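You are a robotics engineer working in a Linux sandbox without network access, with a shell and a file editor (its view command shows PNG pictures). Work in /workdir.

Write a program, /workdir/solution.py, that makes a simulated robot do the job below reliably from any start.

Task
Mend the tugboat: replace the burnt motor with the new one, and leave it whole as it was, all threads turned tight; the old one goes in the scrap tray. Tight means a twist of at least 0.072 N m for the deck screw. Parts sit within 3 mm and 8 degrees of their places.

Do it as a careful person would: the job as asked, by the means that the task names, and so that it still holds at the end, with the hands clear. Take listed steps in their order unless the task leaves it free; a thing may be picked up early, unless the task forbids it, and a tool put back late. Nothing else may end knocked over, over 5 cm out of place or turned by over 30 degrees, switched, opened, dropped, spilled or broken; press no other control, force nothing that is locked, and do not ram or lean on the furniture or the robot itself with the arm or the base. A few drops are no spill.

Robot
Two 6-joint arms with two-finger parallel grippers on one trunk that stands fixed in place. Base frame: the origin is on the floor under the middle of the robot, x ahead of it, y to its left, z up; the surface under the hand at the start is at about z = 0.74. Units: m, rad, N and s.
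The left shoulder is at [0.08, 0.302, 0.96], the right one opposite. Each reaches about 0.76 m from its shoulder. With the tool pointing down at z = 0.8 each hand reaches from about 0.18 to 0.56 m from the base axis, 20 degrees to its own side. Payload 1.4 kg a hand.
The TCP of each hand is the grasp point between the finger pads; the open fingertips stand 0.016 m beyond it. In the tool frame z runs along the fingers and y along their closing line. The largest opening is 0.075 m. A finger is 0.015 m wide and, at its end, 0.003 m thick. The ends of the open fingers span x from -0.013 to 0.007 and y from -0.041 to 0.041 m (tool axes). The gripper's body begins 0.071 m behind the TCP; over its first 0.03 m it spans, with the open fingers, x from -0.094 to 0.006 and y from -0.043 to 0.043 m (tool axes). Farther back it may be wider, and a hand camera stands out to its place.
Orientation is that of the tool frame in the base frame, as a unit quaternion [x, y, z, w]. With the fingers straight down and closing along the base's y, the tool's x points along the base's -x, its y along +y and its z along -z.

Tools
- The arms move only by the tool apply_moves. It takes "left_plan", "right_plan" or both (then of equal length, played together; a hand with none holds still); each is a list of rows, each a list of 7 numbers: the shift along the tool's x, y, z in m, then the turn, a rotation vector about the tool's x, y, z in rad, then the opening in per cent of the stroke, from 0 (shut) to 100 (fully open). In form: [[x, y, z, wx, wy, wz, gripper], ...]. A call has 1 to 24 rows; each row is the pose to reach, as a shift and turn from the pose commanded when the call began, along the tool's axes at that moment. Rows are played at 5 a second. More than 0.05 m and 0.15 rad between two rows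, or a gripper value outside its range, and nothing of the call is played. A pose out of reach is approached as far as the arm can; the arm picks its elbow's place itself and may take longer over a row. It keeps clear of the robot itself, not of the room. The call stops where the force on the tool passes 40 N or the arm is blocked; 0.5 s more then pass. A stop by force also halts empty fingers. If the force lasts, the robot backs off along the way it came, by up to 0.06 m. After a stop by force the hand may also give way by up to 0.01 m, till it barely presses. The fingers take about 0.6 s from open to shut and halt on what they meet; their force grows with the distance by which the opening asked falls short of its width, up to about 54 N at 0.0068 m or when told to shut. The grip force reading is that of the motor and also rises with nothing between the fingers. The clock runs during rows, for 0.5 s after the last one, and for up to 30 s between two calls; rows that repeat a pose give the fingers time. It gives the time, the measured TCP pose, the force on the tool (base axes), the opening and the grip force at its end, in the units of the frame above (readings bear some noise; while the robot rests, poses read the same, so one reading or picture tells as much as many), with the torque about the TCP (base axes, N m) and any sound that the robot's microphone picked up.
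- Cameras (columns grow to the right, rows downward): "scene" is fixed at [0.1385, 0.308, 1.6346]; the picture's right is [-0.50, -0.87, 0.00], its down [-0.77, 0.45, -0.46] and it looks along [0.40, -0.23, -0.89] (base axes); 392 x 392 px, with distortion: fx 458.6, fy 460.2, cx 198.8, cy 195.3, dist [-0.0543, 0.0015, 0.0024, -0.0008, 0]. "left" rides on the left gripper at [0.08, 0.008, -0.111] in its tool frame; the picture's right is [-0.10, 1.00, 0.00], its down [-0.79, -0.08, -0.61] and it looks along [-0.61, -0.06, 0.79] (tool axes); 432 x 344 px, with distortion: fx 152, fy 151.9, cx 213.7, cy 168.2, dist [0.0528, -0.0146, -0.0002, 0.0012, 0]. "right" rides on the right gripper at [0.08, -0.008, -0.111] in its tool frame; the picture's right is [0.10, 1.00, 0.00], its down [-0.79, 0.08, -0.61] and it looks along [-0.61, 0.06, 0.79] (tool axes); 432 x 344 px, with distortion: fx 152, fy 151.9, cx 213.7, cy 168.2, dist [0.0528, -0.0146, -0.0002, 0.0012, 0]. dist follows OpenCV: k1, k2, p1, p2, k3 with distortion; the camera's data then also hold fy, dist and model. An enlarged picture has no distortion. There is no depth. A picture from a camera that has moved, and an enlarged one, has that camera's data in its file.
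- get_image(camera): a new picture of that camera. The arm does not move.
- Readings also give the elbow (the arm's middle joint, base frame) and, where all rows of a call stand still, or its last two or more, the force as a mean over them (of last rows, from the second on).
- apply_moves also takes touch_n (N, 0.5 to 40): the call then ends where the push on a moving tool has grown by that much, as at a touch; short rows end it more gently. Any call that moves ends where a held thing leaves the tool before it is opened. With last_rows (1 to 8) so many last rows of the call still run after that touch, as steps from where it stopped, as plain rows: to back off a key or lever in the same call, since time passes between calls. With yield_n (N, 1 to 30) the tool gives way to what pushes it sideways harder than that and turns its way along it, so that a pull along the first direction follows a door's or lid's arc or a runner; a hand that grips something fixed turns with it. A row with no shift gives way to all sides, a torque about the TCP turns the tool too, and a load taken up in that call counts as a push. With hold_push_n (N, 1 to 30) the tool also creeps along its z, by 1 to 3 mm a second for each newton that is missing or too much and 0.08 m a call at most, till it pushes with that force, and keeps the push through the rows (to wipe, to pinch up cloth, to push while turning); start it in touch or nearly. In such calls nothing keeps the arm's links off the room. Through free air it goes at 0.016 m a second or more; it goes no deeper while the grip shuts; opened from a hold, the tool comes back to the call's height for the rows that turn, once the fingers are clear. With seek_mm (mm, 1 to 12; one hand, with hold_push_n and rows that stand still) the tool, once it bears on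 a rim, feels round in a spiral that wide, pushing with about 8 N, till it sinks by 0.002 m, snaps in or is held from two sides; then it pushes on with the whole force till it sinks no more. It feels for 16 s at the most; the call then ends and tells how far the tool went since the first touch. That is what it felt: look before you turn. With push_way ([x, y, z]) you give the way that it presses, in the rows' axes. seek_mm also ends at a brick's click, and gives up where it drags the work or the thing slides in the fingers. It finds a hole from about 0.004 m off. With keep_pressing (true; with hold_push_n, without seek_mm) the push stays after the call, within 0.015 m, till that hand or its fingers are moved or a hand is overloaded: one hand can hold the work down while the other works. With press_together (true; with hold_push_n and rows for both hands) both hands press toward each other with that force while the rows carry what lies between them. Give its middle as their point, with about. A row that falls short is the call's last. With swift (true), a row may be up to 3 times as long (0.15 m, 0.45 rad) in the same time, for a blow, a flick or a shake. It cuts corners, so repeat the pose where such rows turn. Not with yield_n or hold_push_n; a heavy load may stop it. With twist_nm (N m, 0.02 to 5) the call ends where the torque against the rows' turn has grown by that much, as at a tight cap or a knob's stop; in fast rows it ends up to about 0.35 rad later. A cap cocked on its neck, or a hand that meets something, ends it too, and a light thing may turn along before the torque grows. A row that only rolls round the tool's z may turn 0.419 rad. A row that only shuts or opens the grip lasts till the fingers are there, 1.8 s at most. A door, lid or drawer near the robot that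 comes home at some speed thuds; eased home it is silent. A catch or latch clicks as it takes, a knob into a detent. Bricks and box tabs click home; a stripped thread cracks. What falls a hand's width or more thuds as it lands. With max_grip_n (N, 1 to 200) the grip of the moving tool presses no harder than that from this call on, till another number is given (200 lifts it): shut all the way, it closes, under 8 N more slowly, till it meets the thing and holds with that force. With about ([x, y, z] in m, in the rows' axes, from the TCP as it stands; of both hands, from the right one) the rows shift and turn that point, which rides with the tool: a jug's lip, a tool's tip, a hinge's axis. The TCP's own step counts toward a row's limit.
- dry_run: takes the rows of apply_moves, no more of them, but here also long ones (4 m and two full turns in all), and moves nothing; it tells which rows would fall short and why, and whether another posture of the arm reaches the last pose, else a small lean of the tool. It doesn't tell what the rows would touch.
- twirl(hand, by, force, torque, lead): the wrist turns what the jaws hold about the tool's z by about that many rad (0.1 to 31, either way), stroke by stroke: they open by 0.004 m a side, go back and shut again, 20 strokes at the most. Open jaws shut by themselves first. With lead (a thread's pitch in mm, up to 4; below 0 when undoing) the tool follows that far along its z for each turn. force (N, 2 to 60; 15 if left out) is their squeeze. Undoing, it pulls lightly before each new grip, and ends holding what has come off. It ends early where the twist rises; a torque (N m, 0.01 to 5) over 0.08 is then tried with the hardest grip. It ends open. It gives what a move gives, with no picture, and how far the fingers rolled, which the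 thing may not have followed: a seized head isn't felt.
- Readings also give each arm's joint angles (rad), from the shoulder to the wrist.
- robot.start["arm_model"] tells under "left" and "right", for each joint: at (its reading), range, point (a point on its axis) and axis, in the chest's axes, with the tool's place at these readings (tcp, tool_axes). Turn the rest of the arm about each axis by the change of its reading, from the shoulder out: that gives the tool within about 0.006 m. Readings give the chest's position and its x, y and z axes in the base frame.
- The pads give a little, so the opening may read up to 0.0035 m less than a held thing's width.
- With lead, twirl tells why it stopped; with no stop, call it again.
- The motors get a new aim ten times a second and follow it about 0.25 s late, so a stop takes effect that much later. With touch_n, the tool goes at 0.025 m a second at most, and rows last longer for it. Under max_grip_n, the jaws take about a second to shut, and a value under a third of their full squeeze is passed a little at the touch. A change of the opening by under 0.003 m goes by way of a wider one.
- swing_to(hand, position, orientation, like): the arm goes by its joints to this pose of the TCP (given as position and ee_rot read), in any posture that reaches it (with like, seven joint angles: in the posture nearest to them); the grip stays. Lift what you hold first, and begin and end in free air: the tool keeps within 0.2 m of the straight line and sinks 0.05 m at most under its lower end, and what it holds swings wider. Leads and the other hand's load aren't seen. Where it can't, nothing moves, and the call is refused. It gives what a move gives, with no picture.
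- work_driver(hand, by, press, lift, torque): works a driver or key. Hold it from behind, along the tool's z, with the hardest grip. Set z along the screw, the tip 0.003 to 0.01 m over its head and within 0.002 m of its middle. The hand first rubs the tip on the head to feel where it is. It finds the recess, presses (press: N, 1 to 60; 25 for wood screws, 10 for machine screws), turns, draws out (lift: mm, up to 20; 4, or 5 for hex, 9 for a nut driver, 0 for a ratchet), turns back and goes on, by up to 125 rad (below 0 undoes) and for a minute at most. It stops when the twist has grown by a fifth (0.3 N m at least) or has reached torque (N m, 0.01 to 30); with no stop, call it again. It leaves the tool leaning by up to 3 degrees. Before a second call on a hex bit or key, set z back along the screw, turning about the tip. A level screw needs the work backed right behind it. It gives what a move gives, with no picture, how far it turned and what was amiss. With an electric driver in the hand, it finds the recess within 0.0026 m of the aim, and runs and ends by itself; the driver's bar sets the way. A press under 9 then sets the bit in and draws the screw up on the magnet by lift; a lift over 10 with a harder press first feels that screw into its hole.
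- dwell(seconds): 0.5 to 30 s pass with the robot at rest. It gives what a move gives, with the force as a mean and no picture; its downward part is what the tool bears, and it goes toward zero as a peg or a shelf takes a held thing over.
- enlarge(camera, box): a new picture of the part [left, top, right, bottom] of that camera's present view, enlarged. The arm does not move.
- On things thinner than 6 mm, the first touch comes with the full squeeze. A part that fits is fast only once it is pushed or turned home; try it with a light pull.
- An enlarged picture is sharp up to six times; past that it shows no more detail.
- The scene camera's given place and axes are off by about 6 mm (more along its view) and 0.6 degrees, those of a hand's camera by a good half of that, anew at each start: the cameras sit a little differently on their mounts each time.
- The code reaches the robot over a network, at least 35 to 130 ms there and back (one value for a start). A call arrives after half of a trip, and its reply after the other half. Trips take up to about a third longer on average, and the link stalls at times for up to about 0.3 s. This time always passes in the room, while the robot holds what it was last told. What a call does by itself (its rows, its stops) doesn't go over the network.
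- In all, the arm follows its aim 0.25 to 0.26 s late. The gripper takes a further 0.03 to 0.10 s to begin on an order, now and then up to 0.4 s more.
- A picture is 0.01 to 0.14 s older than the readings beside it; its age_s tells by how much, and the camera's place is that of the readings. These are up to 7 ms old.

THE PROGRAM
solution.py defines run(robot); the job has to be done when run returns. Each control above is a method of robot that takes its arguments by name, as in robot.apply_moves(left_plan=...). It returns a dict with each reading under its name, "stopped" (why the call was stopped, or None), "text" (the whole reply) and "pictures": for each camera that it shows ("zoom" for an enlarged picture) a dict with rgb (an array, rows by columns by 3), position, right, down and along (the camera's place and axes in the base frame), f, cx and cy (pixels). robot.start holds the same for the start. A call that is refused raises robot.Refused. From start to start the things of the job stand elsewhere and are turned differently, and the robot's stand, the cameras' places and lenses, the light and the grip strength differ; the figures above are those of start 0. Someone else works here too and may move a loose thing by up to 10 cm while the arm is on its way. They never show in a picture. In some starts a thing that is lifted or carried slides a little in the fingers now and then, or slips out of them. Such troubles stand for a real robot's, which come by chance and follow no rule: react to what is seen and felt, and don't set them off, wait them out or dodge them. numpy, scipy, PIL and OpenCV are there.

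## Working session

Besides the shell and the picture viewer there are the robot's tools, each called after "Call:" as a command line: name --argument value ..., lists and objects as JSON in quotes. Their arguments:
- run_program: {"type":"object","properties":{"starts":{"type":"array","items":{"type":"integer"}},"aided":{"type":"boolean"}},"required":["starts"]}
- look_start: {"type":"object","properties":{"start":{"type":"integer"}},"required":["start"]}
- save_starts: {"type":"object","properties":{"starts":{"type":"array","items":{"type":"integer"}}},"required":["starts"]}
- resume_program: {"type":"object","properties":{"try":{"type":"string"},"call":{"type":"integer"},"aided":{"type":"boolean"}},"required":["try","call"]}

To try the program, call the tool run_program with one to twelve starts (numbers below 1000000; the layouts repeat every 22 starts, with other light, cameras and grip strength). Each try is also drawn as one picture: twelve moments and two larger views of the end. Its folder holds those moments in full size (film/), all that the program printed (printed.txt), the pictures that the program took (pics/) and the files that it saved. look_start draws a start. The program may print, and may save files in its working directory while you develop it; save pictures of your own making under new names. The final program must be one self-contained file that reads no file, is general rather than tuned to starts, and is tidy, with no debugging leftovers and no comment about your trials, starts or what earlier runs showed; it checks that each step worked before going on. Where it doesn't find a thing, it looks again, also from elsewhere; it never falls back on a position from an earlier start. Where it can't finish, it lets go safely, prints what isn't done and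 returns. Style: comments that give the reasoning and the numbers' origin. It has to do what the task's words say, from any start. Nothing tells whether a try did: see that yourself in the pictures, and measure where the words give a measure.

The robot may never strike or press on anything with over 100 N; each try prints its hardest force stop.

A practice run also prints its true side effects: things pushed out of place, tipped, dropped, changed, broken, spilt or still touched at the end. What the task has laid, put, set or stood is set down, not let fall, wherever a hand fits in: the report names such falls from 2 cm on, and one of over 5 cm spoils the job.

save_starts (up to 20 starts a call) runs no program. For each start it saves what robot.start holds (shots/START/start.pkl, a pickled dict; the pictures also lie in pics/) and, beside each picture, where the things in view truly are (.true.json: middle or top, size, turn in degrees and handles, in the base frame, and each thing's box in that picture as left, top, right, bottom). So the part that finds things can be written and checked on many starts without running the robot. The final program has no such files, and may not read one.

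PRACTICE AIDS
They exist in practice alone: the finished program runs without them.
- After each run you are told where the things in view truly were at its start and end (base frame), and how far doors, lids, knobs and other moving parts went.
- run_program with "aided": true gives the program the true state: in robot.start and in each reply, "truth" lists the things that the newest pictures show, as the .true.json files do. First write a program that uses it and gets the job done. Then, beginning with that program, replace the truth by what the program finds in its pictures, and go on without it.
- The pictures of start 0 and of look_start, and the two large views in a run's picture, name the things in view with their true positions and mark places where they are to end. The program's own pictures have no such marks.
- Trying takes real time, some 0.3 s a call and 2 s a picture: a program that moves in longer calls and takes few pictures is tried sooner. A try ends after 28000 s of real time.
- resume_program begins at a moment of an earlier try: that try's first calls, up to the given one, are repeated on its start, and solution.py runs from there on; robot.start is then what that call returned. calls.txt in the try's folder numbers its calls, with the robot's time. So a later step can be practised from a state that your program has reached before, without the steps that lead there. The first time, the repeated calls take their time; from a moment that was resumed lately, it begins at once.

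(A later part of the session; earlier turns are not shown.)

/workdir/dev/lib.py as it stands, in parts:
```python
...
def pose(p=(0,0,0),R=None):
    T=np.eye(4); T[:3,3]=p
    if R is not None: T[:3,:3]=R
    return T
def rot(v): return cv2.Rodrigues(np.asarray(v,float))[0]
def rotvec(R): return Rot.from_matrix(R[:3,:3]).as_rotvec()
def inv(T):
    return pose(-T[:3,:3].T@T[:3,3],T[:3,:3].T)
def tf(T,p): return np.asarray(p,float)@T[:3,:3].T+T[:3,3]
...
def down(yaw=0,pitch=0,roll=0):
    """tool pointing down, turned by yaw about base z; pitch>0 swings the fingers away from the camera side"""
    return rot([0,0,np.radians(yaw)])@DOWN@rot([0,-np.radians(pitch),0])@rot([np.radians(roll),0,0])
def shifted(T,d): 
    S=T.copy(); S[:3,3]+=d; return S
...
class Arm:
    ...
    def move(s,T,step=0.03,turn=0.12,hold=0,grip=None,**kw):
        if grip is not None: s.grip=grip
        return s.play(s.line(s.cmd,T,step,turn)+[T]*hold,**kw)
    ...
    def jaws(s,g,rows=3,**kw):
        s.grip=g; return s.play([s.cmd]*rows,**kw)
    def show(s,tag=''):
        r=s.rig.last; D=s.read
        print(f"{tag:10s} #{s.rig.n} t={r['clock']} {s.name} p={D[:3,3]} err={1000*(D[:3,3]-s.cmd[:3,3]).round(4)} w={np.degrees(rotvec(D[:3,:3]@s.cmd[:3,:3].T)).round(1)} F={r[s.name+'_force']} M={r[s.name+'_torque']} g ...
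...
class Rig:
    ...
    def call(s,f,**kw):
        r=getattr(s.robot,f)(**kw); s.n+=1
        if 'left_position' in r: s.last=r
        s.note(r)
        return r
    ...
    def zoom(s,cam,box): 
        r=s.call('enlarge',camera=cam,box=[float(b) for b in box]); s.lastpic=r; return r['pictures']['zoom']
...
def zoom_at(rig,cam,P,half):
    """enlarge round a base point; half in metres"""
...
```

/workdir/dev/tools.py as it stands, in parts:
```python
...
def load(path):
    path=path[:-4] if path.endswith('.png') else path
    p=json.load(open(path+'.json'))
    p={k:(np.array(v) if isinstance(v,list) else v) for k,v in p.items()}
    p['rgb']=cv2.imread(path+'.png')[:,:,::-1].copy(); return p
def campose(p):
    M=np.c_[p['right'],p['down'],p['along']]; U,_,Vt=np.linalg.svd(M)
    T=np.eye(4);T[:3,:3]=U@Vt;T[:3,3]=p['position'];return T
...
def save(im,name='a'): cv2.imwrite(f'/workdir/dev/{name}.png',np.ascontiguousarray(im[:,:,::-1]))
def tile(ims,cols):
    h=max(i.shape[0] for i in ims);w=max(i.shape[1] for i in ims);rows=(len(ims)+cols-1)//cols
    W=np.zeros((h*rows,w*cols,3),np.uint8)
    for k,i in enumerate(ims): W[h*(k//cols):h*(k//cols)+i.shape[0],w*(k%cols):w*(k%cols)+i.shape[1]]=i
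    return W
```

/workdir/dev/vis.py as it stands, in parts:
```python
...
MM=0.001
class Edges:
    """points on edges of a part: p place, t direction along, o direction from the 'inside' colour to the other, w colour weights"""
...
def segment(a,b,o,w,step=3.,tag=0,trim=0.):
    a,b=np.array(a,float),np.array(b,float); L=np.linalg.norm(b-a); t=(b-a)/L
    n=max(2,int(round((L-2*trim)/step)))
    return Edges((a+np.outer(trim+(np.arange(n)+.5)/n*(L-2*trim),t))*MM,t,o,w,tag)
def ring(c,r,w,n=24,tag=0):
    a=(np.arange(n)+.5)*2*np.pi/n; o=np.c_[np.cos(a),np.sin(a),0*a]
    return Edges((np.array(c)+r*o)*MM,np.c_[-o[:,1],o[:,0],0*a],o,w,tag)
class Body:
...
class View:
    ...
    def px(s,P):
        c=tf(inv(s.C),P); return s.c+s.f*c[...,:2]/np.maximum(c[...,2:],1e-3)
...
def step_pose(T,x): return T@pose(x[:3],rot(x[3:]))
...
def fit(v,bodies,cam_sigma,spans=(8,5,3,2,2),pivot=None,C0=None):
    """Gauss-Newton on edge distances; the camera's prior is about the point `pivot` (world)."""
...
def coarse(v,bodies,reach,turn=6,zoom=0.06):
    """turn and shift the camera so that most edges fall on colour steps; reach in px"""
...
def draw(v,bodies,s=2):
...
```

```bash
cd /workdir; cat > dev/models.py <<'EOF'
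from vis import *
from scipy.interpolate import PchipInterpolator
RED_STEP=(1,-0.3,0)
WHITE=(0,0,1)
PAR=dict(PX=41.5,PY=115.3,PZ=8.,RIMZ=53.,RW=1.0,HY=-22.,HZ=84.,HW=20.,HL=27.,FY=22.,FZ=86.,FR=10.3,
  **{f'b{i}':v for i,v in enumerate([8.3,13.3,18.9,23.8,26.6,27.9,28.7,29,29,28.4,27.6,26.0,23.5,17.6,11.3,4.9])})
RIMY=np.array([88,86.5,84.5,80.5,75.5,70.5,65.5,55,30,0,-30,-40,-48,-55,-65.5,-75.5,-84.5,-88.])
def stand(eye):
    p=PAR; E=[]
    for ax,s in ((0,1),(0,-1),(1,1),(1,-1)):
        h=np.array([p['PX'],p['PY']]); o=np.zeros(3);o[ax]=s
        a=o*h[ax];b=a.copy();a[1-ax]=-h[1-ax];b[1-ax]=h[1-ax]
        up=np.array([0,0,p['PZ']])
        E.append(segment(a+up,b+up,o,RED_STEP,step=115/29 if ax==0 else 83/28,trim=2))
    return sum(E[1:],E[0])
def outline(n=80):
    hb=np.r_[0,[PAR[f'b{i}'] for i in range(16)],0]
    pts=np.c_[np.r_[hb,-hb[-2:0:-1]],np.r_[RIMY,RIMY[-2:0:-1]]]
    from scipy.interpolate import CubicSpline
    ref=np.r_[0,8.3,13.3,18.9,23.8,26.6,27.9,28.7,29,29,28.4,27.6,26.0,23.5,17.6,11.3,4.9,0]
    rp=np.c_[np.r_[ref,-ref[-2:0:-1]],pts[:,1]]
    s=np.r_[0,np.cumsum(np.linalg.norm(np.diff(np.r_[rp,rp[:1]],axis=0),axis=1))]
    c=CubicSpline(s,np.r_[pts,pts[:1]],bc_type='periodic'); k=(np.arange(n)+.5)/n*s[-1]
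    t=c(k,1);t/=np.linalg.norm(t,axis=1)[:,None]
    return c(k),t,np.c_[-t[:,1],t[:,0]]
def rim(eye):
    c,t,o=outline(); z=np.full((len(c),1),PAR['RIMZ']);O=np.c_[o,0*z];T=np.c_[t,0*z]
    return Edges(np.c_[c+o*PAR['RW'],z]*MM,T,O,WHITE,1)+Edges(np.c_[c-o*PAR['RW'],z]*MM,T,-O,WHITE,2)
def roof(eye,y=None):
    p=PAR;E=[];y=p['HY'] if y is None else y
    for ax,s in ((0,1),(0,-1),(1,1),(1,-1)):
        h=np.array([p['HW'],p['HL']]); o=np.zeros(3);o[ax]=s
        a=o*h[ax];b=a.copy();a[1-ax]=-h[1-ax];b[1-ax]=h[1-ax]
        side=(eye-[0,y,0])[ax]*s>h[ax]
        up=np.array([0,y,p['HZ']-(p.get('HT',2.) if side else 0)])
        E.append(segment(a+up,b+up,o,(-1,-0.3,0.8),step=3.1,trim=1.5,tag=3))
    return sum(E[1:],E[0])
PAR['HT']=2.
def funnel(eye):
    e=ring((0,PAR['FY'],PAR['FZ']),PAR['FR'],(-1,0,0),32,tag=4)
    return e[e.o@(eye-[0,PAR['FY'],0])<0]
def boat(eye): return rim(eye)+roof(eye)+funnel(eye)
EOF
cat > dev/shape.py <<'EOF'
from tools import *
from models import *
from scipy.optimize import least_squares
def refine(sets,names,free_body=False,prior=1.0):
    """sets: [(view,bodies)] already fitted. Solves the shape numbers together with the cameras."""
    data=[]
    for v,bs in sets:
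        d=[]
        for b in bs:
            eye=tf(inv(b.T),v.C[:3,3])/MM; e=b.model(eye)
            idx=np.linalg.norm(b.e.p[:,None]-e.p[None],axis=2).argmin(1); k=(b.wt>0)&(np.abs(b.res)<1.5)
            d.append((b,eye,idx[k],b.goal[k],b.n[k]))
        data.append((v,v.C.copy(),d))
    p0=np.array([PAR[n] for n in names]); n=len(names)
    def res(x):
        PAR.update(zip(names,p0+x[:n])); out=[x[:n]*0.3/prior]
        for i,(v,C,d) in enumerate(data):
            v.C=pose(x[n+6*i:n+6*i+3]*MM,rot(x[n+6*i+3:n+6*i+6]*0.005))@C if False else step_pose(C,x[n+6*i:n+6*i+6]*[MM,MM,MM,.005,.005,.005])
            out.append(x[n+6*i:n+6*i+6]*0.02)
            for b,eye,idx,goal,nn in d: out.append(((goal-v.px(tf(b.T,b.model(eye).p[idx])))*nn).sum(1))
        return np.concatenate(out)
    r=least_squares(res,np.zeros(n+6*len(data)),loss='soft_l1',f_scale=0.4,max_nfev=12,diff_step=None,x_scale=1.0)
    e=res(r.x); print('rms',np.sqrt(np.mean(e**2)).round(3),{k:round(float(PAR[k]),2) for k in names})
EOF
cat > dev/t.py <<'EOF'
from shape import *
L=[('003_start6',k,(0.565,0.176)) for k in (12,13,14)]+[('004_start6',k,(0.565,0.176)) for k in (8,32)]+[('005_start0',k,(0.415,0.176)) for k in (2,6,9,14,17,21,24)]
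sets=[]
for r,k,o in L:
    f=glob.glob(f'/workdir/runs/{r}/pics/{k:03d}_zoom.png')
    if not f: print('no',k); continue
    p=load(f[0]); C=campose(p); C[:3,3]-=[*o,0.74]; v=View(p,C)
    bs=[Body(stand,np.eye(4),[0]*6),Body(boat,np.eye(4),[0]*6)]
    sc=coarse(v,bs,min(40,p['f']*0.1))
    fit(v,bs,[.02,.02,.02,.1,.1,.1] if p['f']<1000 else [.02,.02,.005,.01,.01,.02],pivot=[0,0,0.05])
    sets.append((v,bs,C))
for it in range(2):
    refine([s[:2] for s in sets],['PX','PY','RIMZ','RW','HZ','HY','HW','HL','HT','FY','FZ','FR']+[f'b{i}' for i in range(16)])
    for v,bs,C in sets: fit(v,bs,[.02,.02,.02,.1,.1,.1] if v.f<1000 else [.02,.02,.005,.01,.01,.02],pivot=[0,0,0.05],spans=(3,2))
for v,bs,C in sets:
    print([f'{b.good.sum()}/{b.seen}' for b in bs],(v.C[:3,3]-C[:3,3])*1000,np.degrees(rotvec(v.C[:3,:3]@C[:3,:3].T)),v.sd[:3]*1000,np.degrees(v.sd[3:]))
save(tile([draw(v,bs,1.1) for v,bs,C in sets],4))
EOF
ls runs/005_start0/pics/*zoom.png; cd dev; time python3 t.py
```

```text
runs/005_start0/pics/002_zoom.png
runs/005_start0/pics/006_zoom.png
runs/005_start0/pics/009_zoom.png
runs/005_start0/pics/010_zoom.png
runs/005_start0/pics/014_zoom.png
runs/005_start0/pics/017_zoom.png
runs/005_start0/pics/021_zoom.png
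runs/005_start0/pics/024_zoom.png
runs/005_start0/pics/027_zoom.png
runs/005_start0/pics/030_zoom.png
runs/005_start0/pics/034_zoom.png
runs/005_start0/pics/037_zoom.png
rms 0.306 {'PX': 41.83, 'PY': 115.86, 'RIMZ': 55.4, 'RW': 1.16, 'HZ': 83.98, 'HY': -22.03, 'HW': 20.06, 'HL': 27.06, 'HT': 0.48, 'FY': 21.86, 'FZ': 86.55, 'FR': 9.95, 'b0': 8.98, 'b1': 13.65, 'b2': 19.14, 'b3': 23.98, 'b4': 26.75, 'b5': 27.92, 'b6': 28.82, 'b7': 29.12, 'b8': 29.05, 'b9': 28.45, 'b10': 27.55, 'b11': 25.97, 'b12': 23.44, 'b13': 17.82, 'b14': 11.57, 'b15': 5.08}
rms 0.322 {'PX': 41.89, 'PY': 115.95, 'RIMZ': 55.85, 'RW': 1.18, 'HZ': 84.18, 'HY': -22.07, 'HW': 20.02, 'HL': 27.05, 'HT': 0.61, 'FY': 21.83, 'FZ': 86.6, 'FR': 9.99, 'b0': 9.07, 'b1': 13.63, 'b2': 19.12, 'b3': 23.96, 'b4': 26.73, 'b5': 27.91, 'b6': 28.81, 'b7': 29.11, 'b8': 29.05, 'b9': 28.45, 'b10': 27.55, 'b11': 25.97, 'b12': 23.46, 'b13': 17.81, 'b14': 11.56, 'b15': 5.07}
['155/168', '228/232'] [ 2.5584  0.704  10.6741] [ 0.1951 -0.1297  0.3217] [0.1338 0.0663 0.5735] [0.0901 0.0849 0.049 ]
['80/99', '153/153'] [ 1.2473 -0.8406 10.3408] [ 0.2912 -0.2118  0.3302] [0.2059 0.0703 0.9102] [0.0953 0.0805 0.0598]
['84/92', '148/151'] [ 1.0553  1.3713 10.575 ] [ 0.1589 -0.2203  0.3189] [0.213  0.0914 0.9553] [0.0899 0.072  0.0647]
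['113/168', '146/232'] [ 2.9006 -2.0561 -2.2716] [ 0.4187 -0.5167  0.2865] [0.1709 0.118  0.2834] [0.1062 0.1848 0.1033]
['124/168', '144/232'] [ 4.8408 -2.3935 -1.7089] [0.5925 0.2217 0.2232] [0.1262 0.1168 0.1956] [0.0957 0.1412 0.0813]
['100/166', '191/232'] [-0.8619  2.3388  8.3365] [-0.555   0.1501  0.095 ] [0.3351 0.2401 1.0612] [0.1094 0.0998 0.0634]
['135/168', '211/232'] [ -0.2407 -10.6823  -0.6605] [ 1.4173 -1.4158  2.7323] [0.0339 0.0608 0.1152] [0.0556 0.0625 0.0357]
['104/167', '204/232'] [ 0.3023 -9.516  -1.0115] [ 1.6233 -1.0778  2.9402] [0.038  0.0706 0.1097] [0.0611 0.0699 0.0392]
['97/135', '201/228'] [ -6.8853 -10.3847   0.6612] [ 1.3332 -1.6252  2.8951] [0.042  0.0674 0.1477] [0.0773 0.0777 0.048 ]
['99/122', '194/205'] [-11.6718  -4.1072   3.7869] [ 1.0957 -1.9429  3.0148] [0.0403 0.1311 0.247 ] [0.0971 0.0786 0.0533]
['91/114', '182/196'] [-11.8999  -5.566    4.4965] [ 1.1012 -1.9861  2.7815] [0.0346 0.1233 0.2111] [0.0796 0.0679 0.0506]
['83/114', '175/196'] [-11.5966  -4.7995   4.6306] [ 1.1511 -2.0478  2.8557] [0.0343 0.1307 0.1641] [0.1042 0.066  0.0521]
real	0m44.686s
user	0m46.634s
sys	0m0.298s
```

View /workdir/dev/a.png

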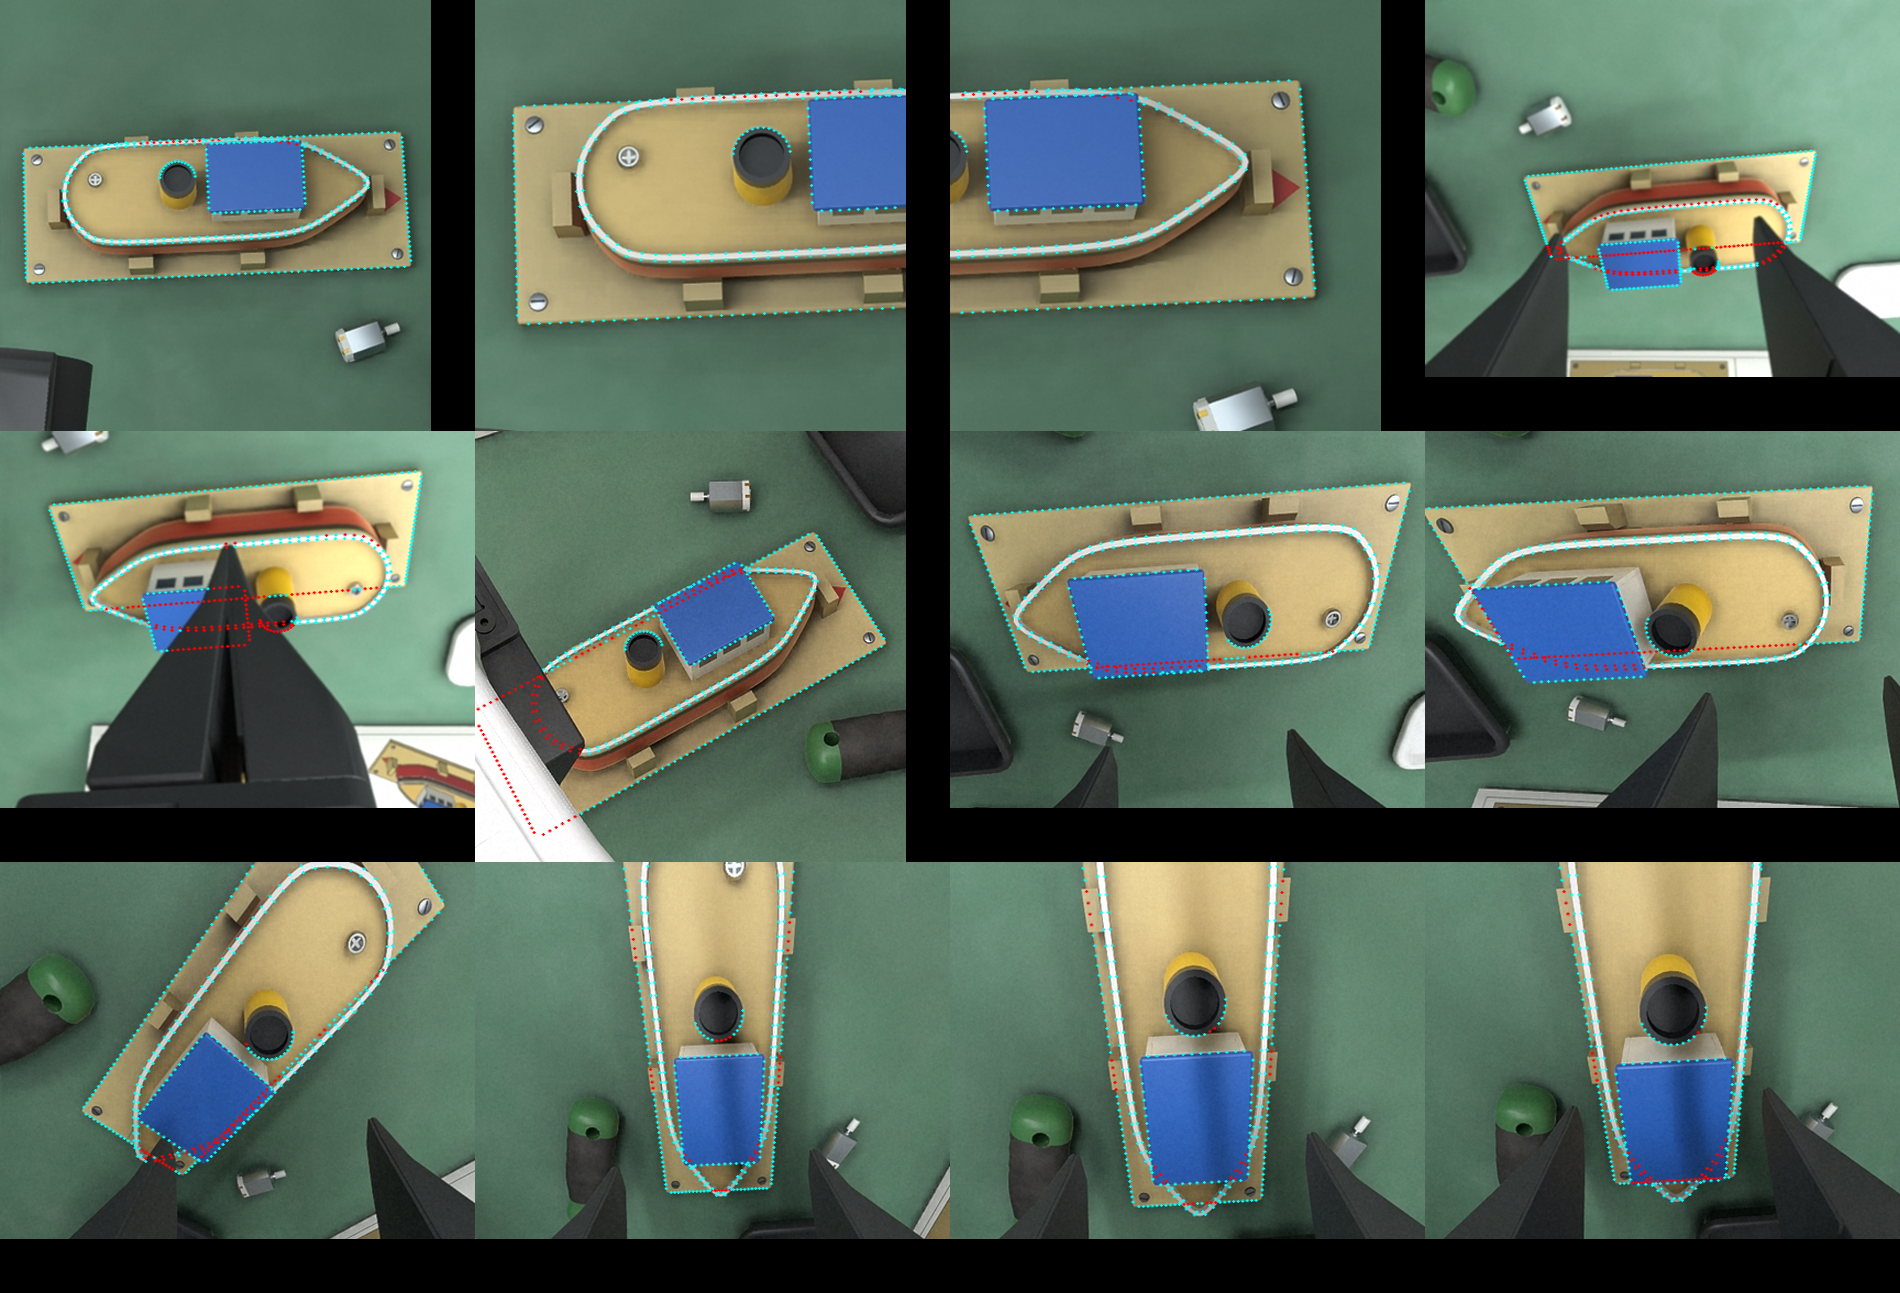

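```bash
cd /workdir; sed -i 's/PX=41.5,PY=115.3,PZ=8.,RIMZ=53.,RW=1.0/PX=42.,PY=116.,PZ=8.,RIMZ=56.,RW=1.2/; s/FR=10.3/FR=10./; s/enumerate(\[8.3,13.3,18.9,23.8,26.6,27.9,28.7,29,29,28.4,27.6,26.0,23.5,17.6,11.3,4.9\])/enumerate([9.07,13.63,19.12,23.96,26.73,27.91,28.81,29.11,29.05,28.45,27.55,25.97,23.46,17.81,11.56,5.07])/; s/^PAR\[.HT.\]=2./PAR["HT"]=0.6/' dev/models.py
cat > solution.py <<'EOF'
import sys; sys.path.insert(0,'/workdir/dev')
from lib import *
import pickle
def run(robot):
    g=Rig(robot); L,R=g.L,g.R
    B=np.array(g.truth['tugboat hull']['centre']); B[2]=0
    fin=[];views=[]
    R.move(pose([0.33,-0.42,0.92],down())); L.move(pose([0.33,0.55,0.92],down()))
    for a in (L,R):
        for gr in (100,66,33,0):
            a.jaws(gr,rows=5); fin.append((a.name,a.read,a.gap,g.zoom(a.name,[144,128,284,240])))
    L.jaws(100)
    def view(tag):
        views.append((tag,L.read,L.q,L.force,zoom_at(g,'left',B+[0,0,0.78],0.14)))
    L.move(pose(B+[-0.03,0.05,0.92],down()))
    for yaw,pitch,p in ((0,0,[0,0,0.86]),(0,25,[0,0,0.86]),(40,20,[0,0.02,0.86]),(80,20,[0,0.03,0.86]),(80,0,[0,0.03,0.86]),(0,0,[0,0,0.86]),(-50,0,[0,0,0.86]),(-90,0,[0,-0.03,0.86]),(-90,-20,[0,-0.03,0.86]),(0,10,[-0.06,0.0,0.88])):
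        L.move(pose(B+p,down(yaw,-pitch))); L.show('move')
        for k in range(3):
            g.call('dwell',seconds=1); L.show('  dwell')
        view((yaw,pitch))
    T=pose(B+[0,0,0.86],down(0,-10))
    for d in ([0.02,0,0],[-0.02,0,0],[0,0.02,0],[0,-0.02,0],[0,0,0.02],[0,0,-0.015]):
        L.move(shifted(T,d)); L.move(T,step=0.004,hold=5); L.show('back'); view(tuple(d))
    pickle.dump((B,fin,views,robot.start['arm_model']),open('out.pkl','wb'))
EOF
```

```text
(no output)
```

Call:
run_program --starts '[0,8,15]' --aided true

```text
start 0: the program ran to its end; ended at 116 s after 88 calls; force stops 0; side effects: none; picture: runs/007_start0/film.png
truly, at the start (base frame, m): tugboat hull middle [0.415, 0.176, 0.775], turned -90.0 degrees; new motor middle [0.506, 0.098, 0.748], turned 62.0 degrees; boat deck middle [0.415, 0.176, 0.805], turned -90.0 degrees; wheelhouse middle [0.415, 0.154, 0.808], turned -90.0 degrees; scrap tray top [0.48, -0.028, 0.744], turned -88.0 degrees; cross screwdriver middle [0.303, 0.042, 0.755], turned -109.0 degrees; screw tray middle [0.525, 0.38, 0.746], turned -90.0 degrees; scrap tray middle [0.48, -0.028, 0.752], turned -88.0 degrees; tugboat leaflet middle [0.707, 0.152, 0.873], turned -99.0 degrees
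truly, at the end (base frame, m): tugboat hull middle [0.415, 0.176, 0.775], turned -90.0 degrees; new motor middle [0.506, 0.098, 0.748], turned 62.0 degrees; boat deck middle [0.415, 0.176, 0.805], turned -90.0 degrees; deck screw middle [0.424, 0.246, 0.789], turned -90.0 degrees; wheelhouse middle [0.415, 0.154, 0.808], turned -90.0 degrees; scrap tray top [0.48, -0.028, 0.744], turned -88.0 degrees; cross screwdriver middle [0.303, 0.042, 0.755], turned -109.0 degrees; scrap tray middle [0.48, -0.028, 0.752], turned -88.0 degrees; screw tray middle [0.525, 0.38, 0.746], turned -90.0 degrees; tugboat leaflet middle [0.707, 0.152, 0.873], turned -99.0 degrees
so far: 1']
  dwell    #67 t=90.6 left p=[0.3544 0.1746 0.8822] err=[-0.6 -1.4  2.2] w=[-0.5  0.8 -0.6] F=[-2.1, 1.0, 0.4] M=[-0.08, -0.05, -0.03] gap=0.0749 ff=0.0 ['the right forearm leant on something, up to 11 N', 'hardest press of base, trunk or arm so far: 43 N', 'stops so far: 1']
  dwell    #68 t=92.2 left p=[0.3544 0.1746 0.8822] err=[-0.6 -1.4  2.2] w=[-0.5  0.8 -0.6] F=[-2.0, 0.6, 0.9] M=[-0.07, -0.04, -0.03] gap=0.0749 ff=0.0 ['the right forearm leant on something, up to 10 N', 'hardest press of base, trunk or arm so far: 43 N', 'stops so far: 1']
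  dwell    #69 t=93.8 left p=[0.3544 0.1746 0.8822] err=[-0.6 -1.4  2.2] w=[-0.5  0.8 -0.6] F=[-1.6, 0.8, 0.4] M=[-0.06, -0.03, -0.03] gap=0.0749 ff=0.0 ['the right forearm leant on something, up to 10 N', 'hardest press of base, trunk or arm so far: 43 N', 'stops so far: 1']
back       #72 t=97.8 left p=[0.4112 0.1748 0.8591] err=[-3.8 -1.2 -0.9] w=[-0.2  1.8 -0.2] F=[9.6, -1.6, -0.4] M=[-0.01, 0.04, 0.01] gap=0.0749 ff=0.0 ['the right forearm leant on something, up to 11 N', 'hardest press of base, trunk or arm so far: 43 N', 'stops so far: 1']
back       #75 t=101.5 left p=[0.4125 0.1753 0.8609] err=[-2.5 -0.7  0.9] w=[-0.4  0.8  0.2] F=[-9.7, 2.6, -0.1] M=[-0.07, -0.05, 0.02] gap=0.0749 ff=0.1 ['the right forearm leant on something, up to 11 N', 'hardest press of base, trunk or arm so far: 43 N', 'stops so far: 1']
back       #78 t=105.2 left p=[0.4136 0.1758 0.8606] err=[-1.4 -0.2  0.6] w=[-0.4  0.7 -0.7] F=[-5.9, 2.1, 0.4] M=[-0.02, -0.07, -0.05] gap=0.0749 ff=0.0 ['the right forearm leant on something, up to 11 N', 'hardest press of base, trunk or arm so far: 43 N', 'stops so far: 1']
back       #81 t=108.6 left p=[0.4102 0.1746 0.8602] err=[-4.8 -1.4  0.2] w=[0.  1.7 0.2] F=[9.2, -3.8, -0.3] M=[0.04, 0.09, 0.05] gap=0.0749 ff=0.1 ['the right forearm leant on something, up to 11 N', 'hardest press of base, trunk or arm so far: 43 N', 'stops so far: 1']
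back       #84 t=112.3 left p=[0.4106 0.1754 0.862 ] err=[-4.4 -0.6  2. ] w=[-0.1  1.4  0.1] F=[0.1, -0.3, 2.1] M=[0.0, 0.06, 0.04] gap=0.0749 ff=0.0 ['the right forearm leant on something, up to 11 N', 'hardest press of base, trunk or arm so far: 43 N', 'stops so far: 1']
back       #87 t=115.6 left p=[0.4126 0.1754 0.8582] err=[-2.4 -0.6 -1.8] w=[-0.2  1.3  0.1] F=[-1.3, 0.9, -2.7] M=[-0.02, -0.04, 0.03] gap=0.0749 ff=0.0 ['the right forearm leant on something, up to 11 N', 'hardest press of base, trunk or arm so far: 43 N', 'stops so far: 1']

start 8: the program ran to its end; ended at 119 s after 88 calls; force stops 0; side effects: none; picture: runs/007_start8/film.png
truly, at the start (base frame, m): tugboat hull middle [0.465, 0.176, 0.775], turned -90.0 degrees; new motor middle [0.557, 0.111, 0.748], turned -5.0 degrees; boat deck middle [0.465, 0.176, 0.805], turned -90.0 degrees; wheelhouse middle [0.465, 0.154, 0.808], turned -90.0 degrees; scrap tray top [0.551, -0.109, 0.744], turned 157.0 degrees; cross screwdriver middle [0.387, -0.123, 0.755], turned -100.0 degrees; scrap tray middle [0.551, -0.109, 0.752], turned 157.0 degrees; screw tray middle [0.575, 0.38, 0.746], turned -90.0 degrees
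truly, at the end (base frame, m): tugboat hull middle [0.465, 0.176, 0.775], turned -90.0 degrees; new motor middle [0.557, 0.111, 0.748], turned -5.0 degrees; boat deck middle [0.465, 0.176, 0.805], turned -90.0 degrees; deck screw middle [0.474, 0.246, 0.789], turned -90.0 degrees; wheelhouse middle [0.465, 0.154, 0.808], turned -90.0 degrees; scrap tray top [0.551, -0.109, 0.744], turned 157.0 degrees; screw tray middle [0.575, 0.38, 0.746], turned -90.0 degrees; tugboat leaflet middle [0.768, 0.133, 0.873], turned -92.0 degrees; cross screwdriver middle [0.387, -0.123, 0.755], turned -100.0 degrees; scrap tray middle [0.551, -0.109, 0.752], turned 157.0 degrees
4  3.3] w=[-1.2 -0.6 -0.8] F=[-9.2, 3.0, -0.8] M=[-0.13, -0.05, -0.1] gap=0.075 ff=0.1 ['the right forearm leant on something, up to 11 N', 'stops so far: 1']
  dwell    #67 t=94.3 left p=[0.4049 0.1726 0.8837] err=[-0.1 -3.4  3.7] w=[-0.9 -0.4  0.3] F=[-8.8, 3.0, -0.6] M=[-0.13, -0.05, -0.05] gap=0.075 ff=0.0 ['the right forearm leant on something, up to 11 N', 'stops so far: 1']
  dwell    #68 t=95.9 left p=[0.405  0.1727 0.8837] err=[ 0.  -3.3  3.7] w=[-0.9 -0.4  0.3] F=[-7.6, 1.9, 0.1] M=[-0.11, -0.05, -0.05] gap=0.075 ff=0.0 ['the right forearm leant on something, up to 11 N', 'stops so far: 1']
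  dwell    #69 t=97.5 left p=[0.405  0.1727 0.8837] err=[ 0.  -3.3  3.7] w=[-0.9 -0.4  0.3] F=[-6.5, 1.9, -0.3] M=[-0.09, -0.06, -0.08] gap=0.075 ff=0.1 ['the right forearm leant on something, up to 11 N', 'stops so far: 1']
  STOP None ['left hand out of reach, approached as far as the arm can: row 3 (row 3: joint 4 at its end (1 is at the shoulder); short by 0.021 m and 0.0 rad)']
back       #72 t=101.0 left p=[0.4619 0.176  0.8617] err=[-3.1  0.   1.7] w=[-0.   0.4 -0.2] F=[0.5, 0.2, 2.1] M=[-0.02, -0.03, 0.1] gap=0.075 ff=0.1 ['the right forearm leant on something, up to 11 N', 'stops so far: 1']
back       #75 t=104.9 left p=[0.4623 0.1758 0.86  ] err=[-2.7 -0.2  0. ] w=[-0.   0.4 -0.3] F=[-11.4, 1.8, 0.1] M=[-0.08, -0.06, 0.03] gap=0.075 ff=0.1 ['the right forearm leant on something, up to 11 N', 'stops so far: 1']
back       #78 t=108.6 left p=[0.4625 0.1789 0.8598] err=[-2.5  2.9 -0.2] w=[ 0.2  0.3 -1.3] F=[1.3, -0.2, 2.6] M=[-0.02, -0.07, -0.07] gap=0.075 ff=0.0 ['the right forearm leant on something, up to 11 N', 'stops so far: 1']
back       #81 t=112.4 left p=[0.4604 0.1775 0.8573] err=[-4.6  1.5 -2.7] w=[ 0.6  1.1 -0.3] F=[12.1, -3.7, -0.5] M=[-0.02, 0.04, 0.11] gap=0.075 ff=0.1 ['the right forearm leant on something, up to 11 N', 'stops so far: 1']
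  STOP None ['left hand out of reach, approached as far as the arm can: row 1 (row 1: joint 4 at its end (1 is at the shoulder); short by 0.011 m and 0.0 rad)']
back       #84 t=115.4 left p=[0.4616 0.1775 0.8639] err=[-3.4  1.5  3.9] w=[ 0.3  0.3 -0.3] F=[2.4, -2.1, 1.1] M=[-0.02, 0.05, 0.02] gap=0.075 ff=0.0 ['the right forearm leant on something, up to 11 N', 'stops so far: 1']
back       #87 t=118.9 left p=[0.4629 0.1772 0.8629] err=[-2.1  1.2  2.9] w=[ 0.2 -0.1 -0.2] F=[-2.3, 0.3, -1.6] M=[0.02, -0.05, -0.01] gap=0.075 ff=0.1 ['the right forearm leant on something, up to 11 N', 'stops so far: 1']

start 15: the program ran to its end; ended at 110 s after 88 calls; force stops 0; side effects: none; picture: runs/007_start15/film.png
truly, at the start (base frame, m): tugboat hull middle [0.465, 0.176, 0.775], turned -90.0 degrees; new motor middle [0.338, 0.023, 0.748], turned -75.0 degrees; boat deck middle [0.465, 0.176, 0.805], turned -90.0 degrees; wheelhouse middle [0.465, 0.154, 0.808], turned -90.0 degrees; scrap tray top [0.591, -0.005, 0.744], turned -107.0 degrees; cross screwdriver middle [0.435, -0.078, 0.755], turned -60.0 degrees; scrap tray middle [0.591, -0.005, 0.752], turned -107.0 degrees; screw tray middle [0.575, 0.38, 0.746], turned -90.0 degrees
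truly, at the end (base frame, m): tugboat hull middle [0.465, 0.176, 0.775], turned -90.0 degrees; new motor middle [0.338, 0.023, 0.748], turned -75.0 degrees; boat deck middle [0.465, 0.176, 0.805], turned -90.0 degrees; deck screw middle [0.474, 0.246, 0.789], turned -90.0 degrees; wheelhouse middle [0.465, 0.154, 0.808], turned -90.0 degrees; scrap tray top [0.591, -0.005, 0.744], turned -107.0 degrees; scrap tray middle [0.591, -0.005, 0.752], turned -107.0 degrees; screw tray middle [0.575, 0.38, 0.746], turned -90.0 degrees; cross screwdriver middle [0.435, -0.078, 0.755], turned -60.0 degrees; tugboat leaflet middle [0.781, 0.19, 0.873], turned -88.0 degrees
4 N', 'hardest press of base, trunk or arm so far: 40 N', 'stops so far: 1']
  dwell    #69 t=91.2 left p=[0.4051 0.1723 0.8815] err=[ 0.1 -3.7  1.5] w=[-1.   0.1  0.7] F=[-6.9, 1.5, 0.1] M=[-0.06, -0.07, -0.06] gap=0.0748 ff=0.1 ['the right forearm leant on something, up to 14 N', 'hardest press of base, trunk or arm so far: 40 N', 'stops so far: 1']
  STOP None ['left hand out of reach, approached as far as the arm can: row 3 (row 3: joint 4 at its end (1 is at the shoulder); short by 0.02 m and 0.0 rad)']
back       #72 t=94.4 left p=[0.4605 0.1766 0.8605] err=[-4.5  0.6  0.5] w=[0.2 0.8 0.1] F=[0.2, -0.2, -0.3] M=[-0.05, 0.01, 0.06] gap=0.0748 ff=0.1 ['the right forearm leant on something, up to 15 N', 'hardest press of base, trunk or arm so far: 40 N', 'stops so far: 1']
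back       #75 t=98.0 left p=[0.4629 0.176  0.8617] err=[-2.1  0.   1.7] w=[ 0.1 -0.1  0.1] F=[-13.8, 2.8, -0.1] M=[-0.07, -0.05, 0.08] gap=0.0748 ff=0.0 ['the right forearm leant on something, up to 14 N', 'hardest press of base, trunk or arm so far: 40 N', 'stops so far: 1']
back       #78 t=101.4 left p=[0.4632 0.1786 0.8622] err=[-1.8  2.6  2.2] w=[ 0.3  0.2 -0.8] F=[-12.6, 3.8, -1.4] M=[-0.02, -0.12, -0.09] gap=0.0748 ff=0.1 ['the right forearm leant on something, up to 15 N', 'hardest press of base, trunk or arm so far: 40 N', 'stops so far: 1']
  STOP None ['left hand out of reach, approached as far as the arm can: row 1 (row 1: joint 4 at its end (1 is at the shoulder); short by 0.01 m and 0.0 rad)']
back       #81 t=104.4 left p=[0.4606 0.1759 0.8565] err=[-4.4 -0.1 -3.5] w=[ 0.5  1.  -0. ] F=[-2.1, 0.4, -3.3] M=[0.06, 0.03, -0.05] gap=0.0748 ff=0.1 ['the right forearm leant on something, up to 15 N', 'hardest press of base, trunk or arm so far: 40 N', 'stops so far: 1']
  STOP None ['left hand out of reach, approached as far as the arm can: row 1 (row 1: joint 4 at its end (1 is at the shoulder); short by 0.011 m and 0.0 rad)']
back       #84 t=107.2 left p=[0.4635 0.1768 0.8644] err=[-1.5  0.8  4.4] w=[ 0.2 -0.   0.2] F=[-5.8, 0.4, -0.2] M=[0.07, -0.01, -0.06] gap=0.0748 ff=0.0 ['the right forearm leant on something, up to 15 N', 'hardest press of base, trunk or arm so far: 40 N', 'stops so far: 1']
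back       #87 t=110.3 left p=[0.4632 0.1769 0.861 ] err=[-1.8  0.9  1. ] w=[ 0.2 -0.   0.2] F=[-0.7, -0.6, -2.0] M=[0.02, -0.07, -0.01] gap=0.0748 ff=0.1 ['the right forearm leant on something, up to 15 N', 'hardest press of base, trunk or arm so far: 40 N', 'stops so far: 1']
```

```bash
cd /workdir; ls runs; cut -c1-140 runs/007_start0/printed.txt | sed 's/ left p=[^]]*]//' | head -48
```

```text
003_start6
004_start6
005_start0
006_start6
007_start0
007_start15
007_start8
  STOP stopped in row 15 (right hand): the arm was blocked (forearm on something outside); the commanded pose is now the measured one []
move       #21 t=26.9 err=[-4.3  1.   2.7] w=[-0.1  0.7 -0.6] F=[-7.3, 3.1, -0.5] M=[-0.01, 0.11, -0.03] gap=0
  dwell    #22 t=28.5 err=[-3.5  0.2  2.4] w=[-0.1  0.5 -0.3] F=[-7.0, 3.0, -0.1] M=[-0.06, 0.08, 0.0] gap=0.0
  dwell    #23 t=30.1 err=[-3.4  0.2  2.4] w=[-0.2  0.5 -0.3] F=[-6.4, 3.2, 0.8] M=[-0.02, 0.05, -0.03] gap=0.
  dwell    #24 t=31.7 err=[-3.3  0.2  2.4] w=[-0.2  0.5 -0.3] F=[-5.4, 1.5, 0.4] M=[-0.02, 0.05, -0.05] gap=0.
  STOP None ['left hand out of reach, approached as far as the arm can: row 4 (row 4: joint 4 at its end (1 is at the shoulder); short by 0.
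move       #26 t=33.2 err=[0. 0. 0.] w=[0. 0. 0.] F=[-9.4, 2.0, 0.6] M=[0.04, -0.05, 0.03] gap=0.0749 ff=0.2 [
  dwell    #27 t=34.8 err=[-1.5  0.3  0.8] w=[-0.   0.5  0. ] F=[-7.2, 0.4, -0.1] M=[0.03, -0.11, 0.01] gap=0.
  dwell    #28 t=36.4 err=[-1.5  0.3  0.7] w=[-0.   0.5  0. ] F=[-6.4, 1.0, 1.4] M=[0.09, -0.03, 0.01] gap=0.0
  dwell    #29 t=37.9 err=[-1.5  0.4  0.7] w=[-0.   0.5  0. ] F=[-6.6, 1.3, 0.6] M=[0.03, -0.07, 0.01] gap=0.0
move       #31 t=39.8 err=[-6.9  2.9  0.1] w=[ 0.3  2.  -1.6] F=[8.6, 0.4, -2.0] M=[0.06, 0.06, -0.05] gap=0.0
  dwell    #32 t=41.4 err=[-4.2  1.7 -0.4] w=[ 0.2  1.6 -0.7] F=[8.1, -1.0, -1.0] M=[0.04, 0.02, -0.07] gap=0.
  dwell    #33 t=43.0 err=[-4.2  1.7 -0.4] w=[ 0.2  1.6 -0.7] F=[8.0, -0.3, -1.8] M=[0.08, 0.03, -0.03] gap=0.
  dwell    #34 t=44.6 err=[-4.3  1.7 -0.3] w=[ 0.2  1.6 -0.7] F=[6.7, -0.6, -1.2] M=[0.06, 0.02, -0.07] gap=0.
move       #36 t=46.5 err=[-6.8  1.3 -0.6] w=[ 0.4  2.  -1.8] F=[6.4, 0.1, -1.9] M=[0.06, 0.01, -0.04] gap=0.0
  dwell    #37 t=48.1 err=[-4.   0.5 -0.7] w=[ 0.2  1.7 -0.7] F=[6.6, 0.7, -1.7] M=[0.07, 0.05, -0.05] gap=0.0
  dwell    #38 t=49.7 err=[-4.   0.5 -0.7] w=[ 0.2  1.7 -0.7] F=[6.5, -0.4, -1.1] M=[0.04, 0.05, -0.09] gap=0.
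  dwell    #39 t=51.3 err=[-4.1  0.5 -0.7] w=[ 0.2  1.7 -0.7] F=[5.3, 0.0, -1.9] M=[0.08, 0.04, -0.03] gap=0.0
move       #41 t=52.7 err=[-4.  -2.5  0.1] w=[-1.1  1.3 -0.9] F=[5.3, 0.5, -2.0] M=[-0.07, -0.07, -0.02] gap=0
  dwell    #42 t=54.3 err=[-3.4 -1.  -0.4] w=[-0.5  1.3 -0.4] F=[2.2, 0.0, -2.0] M=[-0.06, 0.01, -0.03] gap=0.
  dwell    #43 t=55.9 err=[-3.4 -1.  -0.4] w=[-0.5  1.3 -0.4] F=[3.2, 0.2, -1.6] M=[-0.06, 0.0, -0.06] gap=0.0
  dwell    #44 t=57.4 err=[-3.4 -1.  -0.3] w=[-0.5  1.3 -0.4] F=[2.8, -0.3, -1.7] M=[-0.03, -0.03, -0.03] gap=
move       #46 t=60.5 err=[-1.6 -2.4  1.4] w=[-0.3  0.6  1.4] F=[-8.4, 3.1, -0.4] M=[-0.06, -0.01, 0.04] gap=0
  dwell    #47 t=62.1 err=[-2.1 -0.7  1.5] w=[-0.3  0.7  0.1] F=[-5.5, 1.0, 0.3] M=[-0.06, -0.06, 0.09] gap=0.
  dwell    #48 t=63.7 err=[-2.  -0.7  1.5] w=[-0.3  0.7  0.1] F=[-5.5, 1.3, 1.3] M=[0.0, -0.06, 0.05] gap=0.07
  dwell    #49 t=65.3 err=[-2.  -0.7  1.5] w=[-0.3  0.7  0.1] F=[-4.9, 1.4, -0.1] M=[-0.03, -0.07, 0.03] gap=0
move       #51 t=67.6 err=[-5.  -0.7 -0.2] w=[0.1 1.6 1.3] F=[7.5, -2.5, -0.2] M=[0.02, 0.07, 0.04] gap=0.0749
  dwell    #52 t=69.2 err=[-4.3 -0.2 -0.2] w=[0.1 1.6 0.2] F=[3.9, -0.9, -0.7] M=[0.01, 0.01, 0.08] gap=0.0749
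  dwell    #53 t=70.8 err=[-4.3 -0.2 -0.2] w=[-0.   1.5  0.2] F=[3.5, -1.8, -0.8] M=[0.04, 0.05, 0.07] gap=0.0
  dwell    #54 t=72.4 err=[-4.3 -0.3 -0.1] w=[-0.   1.5  0.2] F=[3.5, -1.6, -0.5] M=[0.02, 0.04, 0.04] gap=0.0
move       #56 t=74.4 err=[-5.8 -0.5 -0.6] w=[0.2 1.5 0.6] F=[2.9, -1.4, -0.6] M=[0.01, 0.02, 0.02] gap=0.0749
  dwell    #57 t=76.0 err=[-5.4 -0.5 -0.6] w=[0.2 1.5 0.2] F=[6.4, -2.2, -1.4] M=[-0.01, 0.05, 0.06] gap=0.074
  dwell    #58 t=77.5 err=[-5.5 -0.5 -0.6] w=[0.2 1.5 0.2] F=[5.9, -2.5, -0.5] M=[-0.02, 0.05, 0.05] gap=0.074
  dwell    #59 t=79.1 err=[-5.5 -0.5 -0.6] w=[0.2 1.5 0.2] F=[4.0, -3.5, -1.3] M=[0.01, 0.1, 0.06] gap=0.0749 
move       #61 t=80.7 err=[-3.8  1.7 -0.2] w=[0.6 1.7 0.2] F=[8.0, -1.7, -0.6] M=[0.06, 0.06, 0.08] gap=0.0749
  dwell    #62 t=82.3 err=[-3.7  1.2 -0.2] w=[0.4 1.6 0.1] F=[6.8, -2.4, -0.9] M=[0.08, 0.03, 0.03] gap=0.0749
  dwell    #63 t=83.9 err=[-3.7  1.2 -0.2] w=[0.4 1.6 0.1] F=[6.1, -1.3, -0.1] M=[0.08, 0.07, 0.09] gap=0.0749
  dwell    #64 t=85.5 err=[-3.8  1.2 -0.2] w=[0.4 1.6 0.1] F=[5.5, -0.9, -0.1] M=[0.08, 0.02, 0.04] gap=0.0749
move       #66 t=89.0 err=[-0.1 -1.4  1.9] w=[-0.9  0.7 -1.9] F=[-5.4, 1.7, 0.4] M=[-0.05, -0.08, -0.02] gap=0
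  dwell    #67 t=90.6 err=[-0.6 -1.4  2.2] w=[-0.5  0.8 -0.6] F=[-2.1, 1.0, 0.4] M=[-0.08, -0.05, -0.03] gap=0
  dwell    #68 t=92.2 err=[-0.6 -1.4  2.2] w=[-0.5  0.8 -0.6] F=[-2.0, 0.6, 0.9] M=[-0.07, -0.04, -0.03] gap=0
  dwell    #69 t=93.8 err=[-0.6 -1.4  2.2] w=[-0.5  0.8 -0.6] F=[-1.6, 0.8, 0.4] M=[-0.06, -0.03, -0.03] gap=0
back       #72 t=97.8 err=[-3.8 -1.2 -0.9] w=[-0.2  1.8 -0.2] F=[9.6, -1.6, -0.4] M=[-0.01, 0.04, 0.01] gap=0.
back       #75 t=101.5 err=[-2.5 -0.7  0.9] w=[-0.4  0.8  0.2] F=[-9.7, 2.6, -0.1] M=[-0.07, -0.05, 0.02] gap=
back       #78 t=105.2 err=[-1.4 -0.2  0.6] w=[-0.4  0.7 -0.7] F=[-5.9, 2.1, 0.4] M=[-0.02, -0.07, -0.05] gap=
back       #81 t=108.6 err=[-4.8 -1.4  0.2] w=[0.  1.7 0.2] F=[9.2, -3.8, -0.3] M=[0.04, 0.09, 0.05] gap=0.074
back       #84 t=112.3 err=[-4.4 -0.6  2. ] w=[-0.1  1.4  0.1] F=[0.1, -0.3, 2.1] M=[0.0, 0.06, 0.04] gap=0.07
back       #87 t=115.6 err=[-2.4 -0.6 -1.8] w=[-0.2  1.3  0.1] F=[-1.3, 0.9, -2.7] M=[-0.02, -0.04, 0.03] gap=
```

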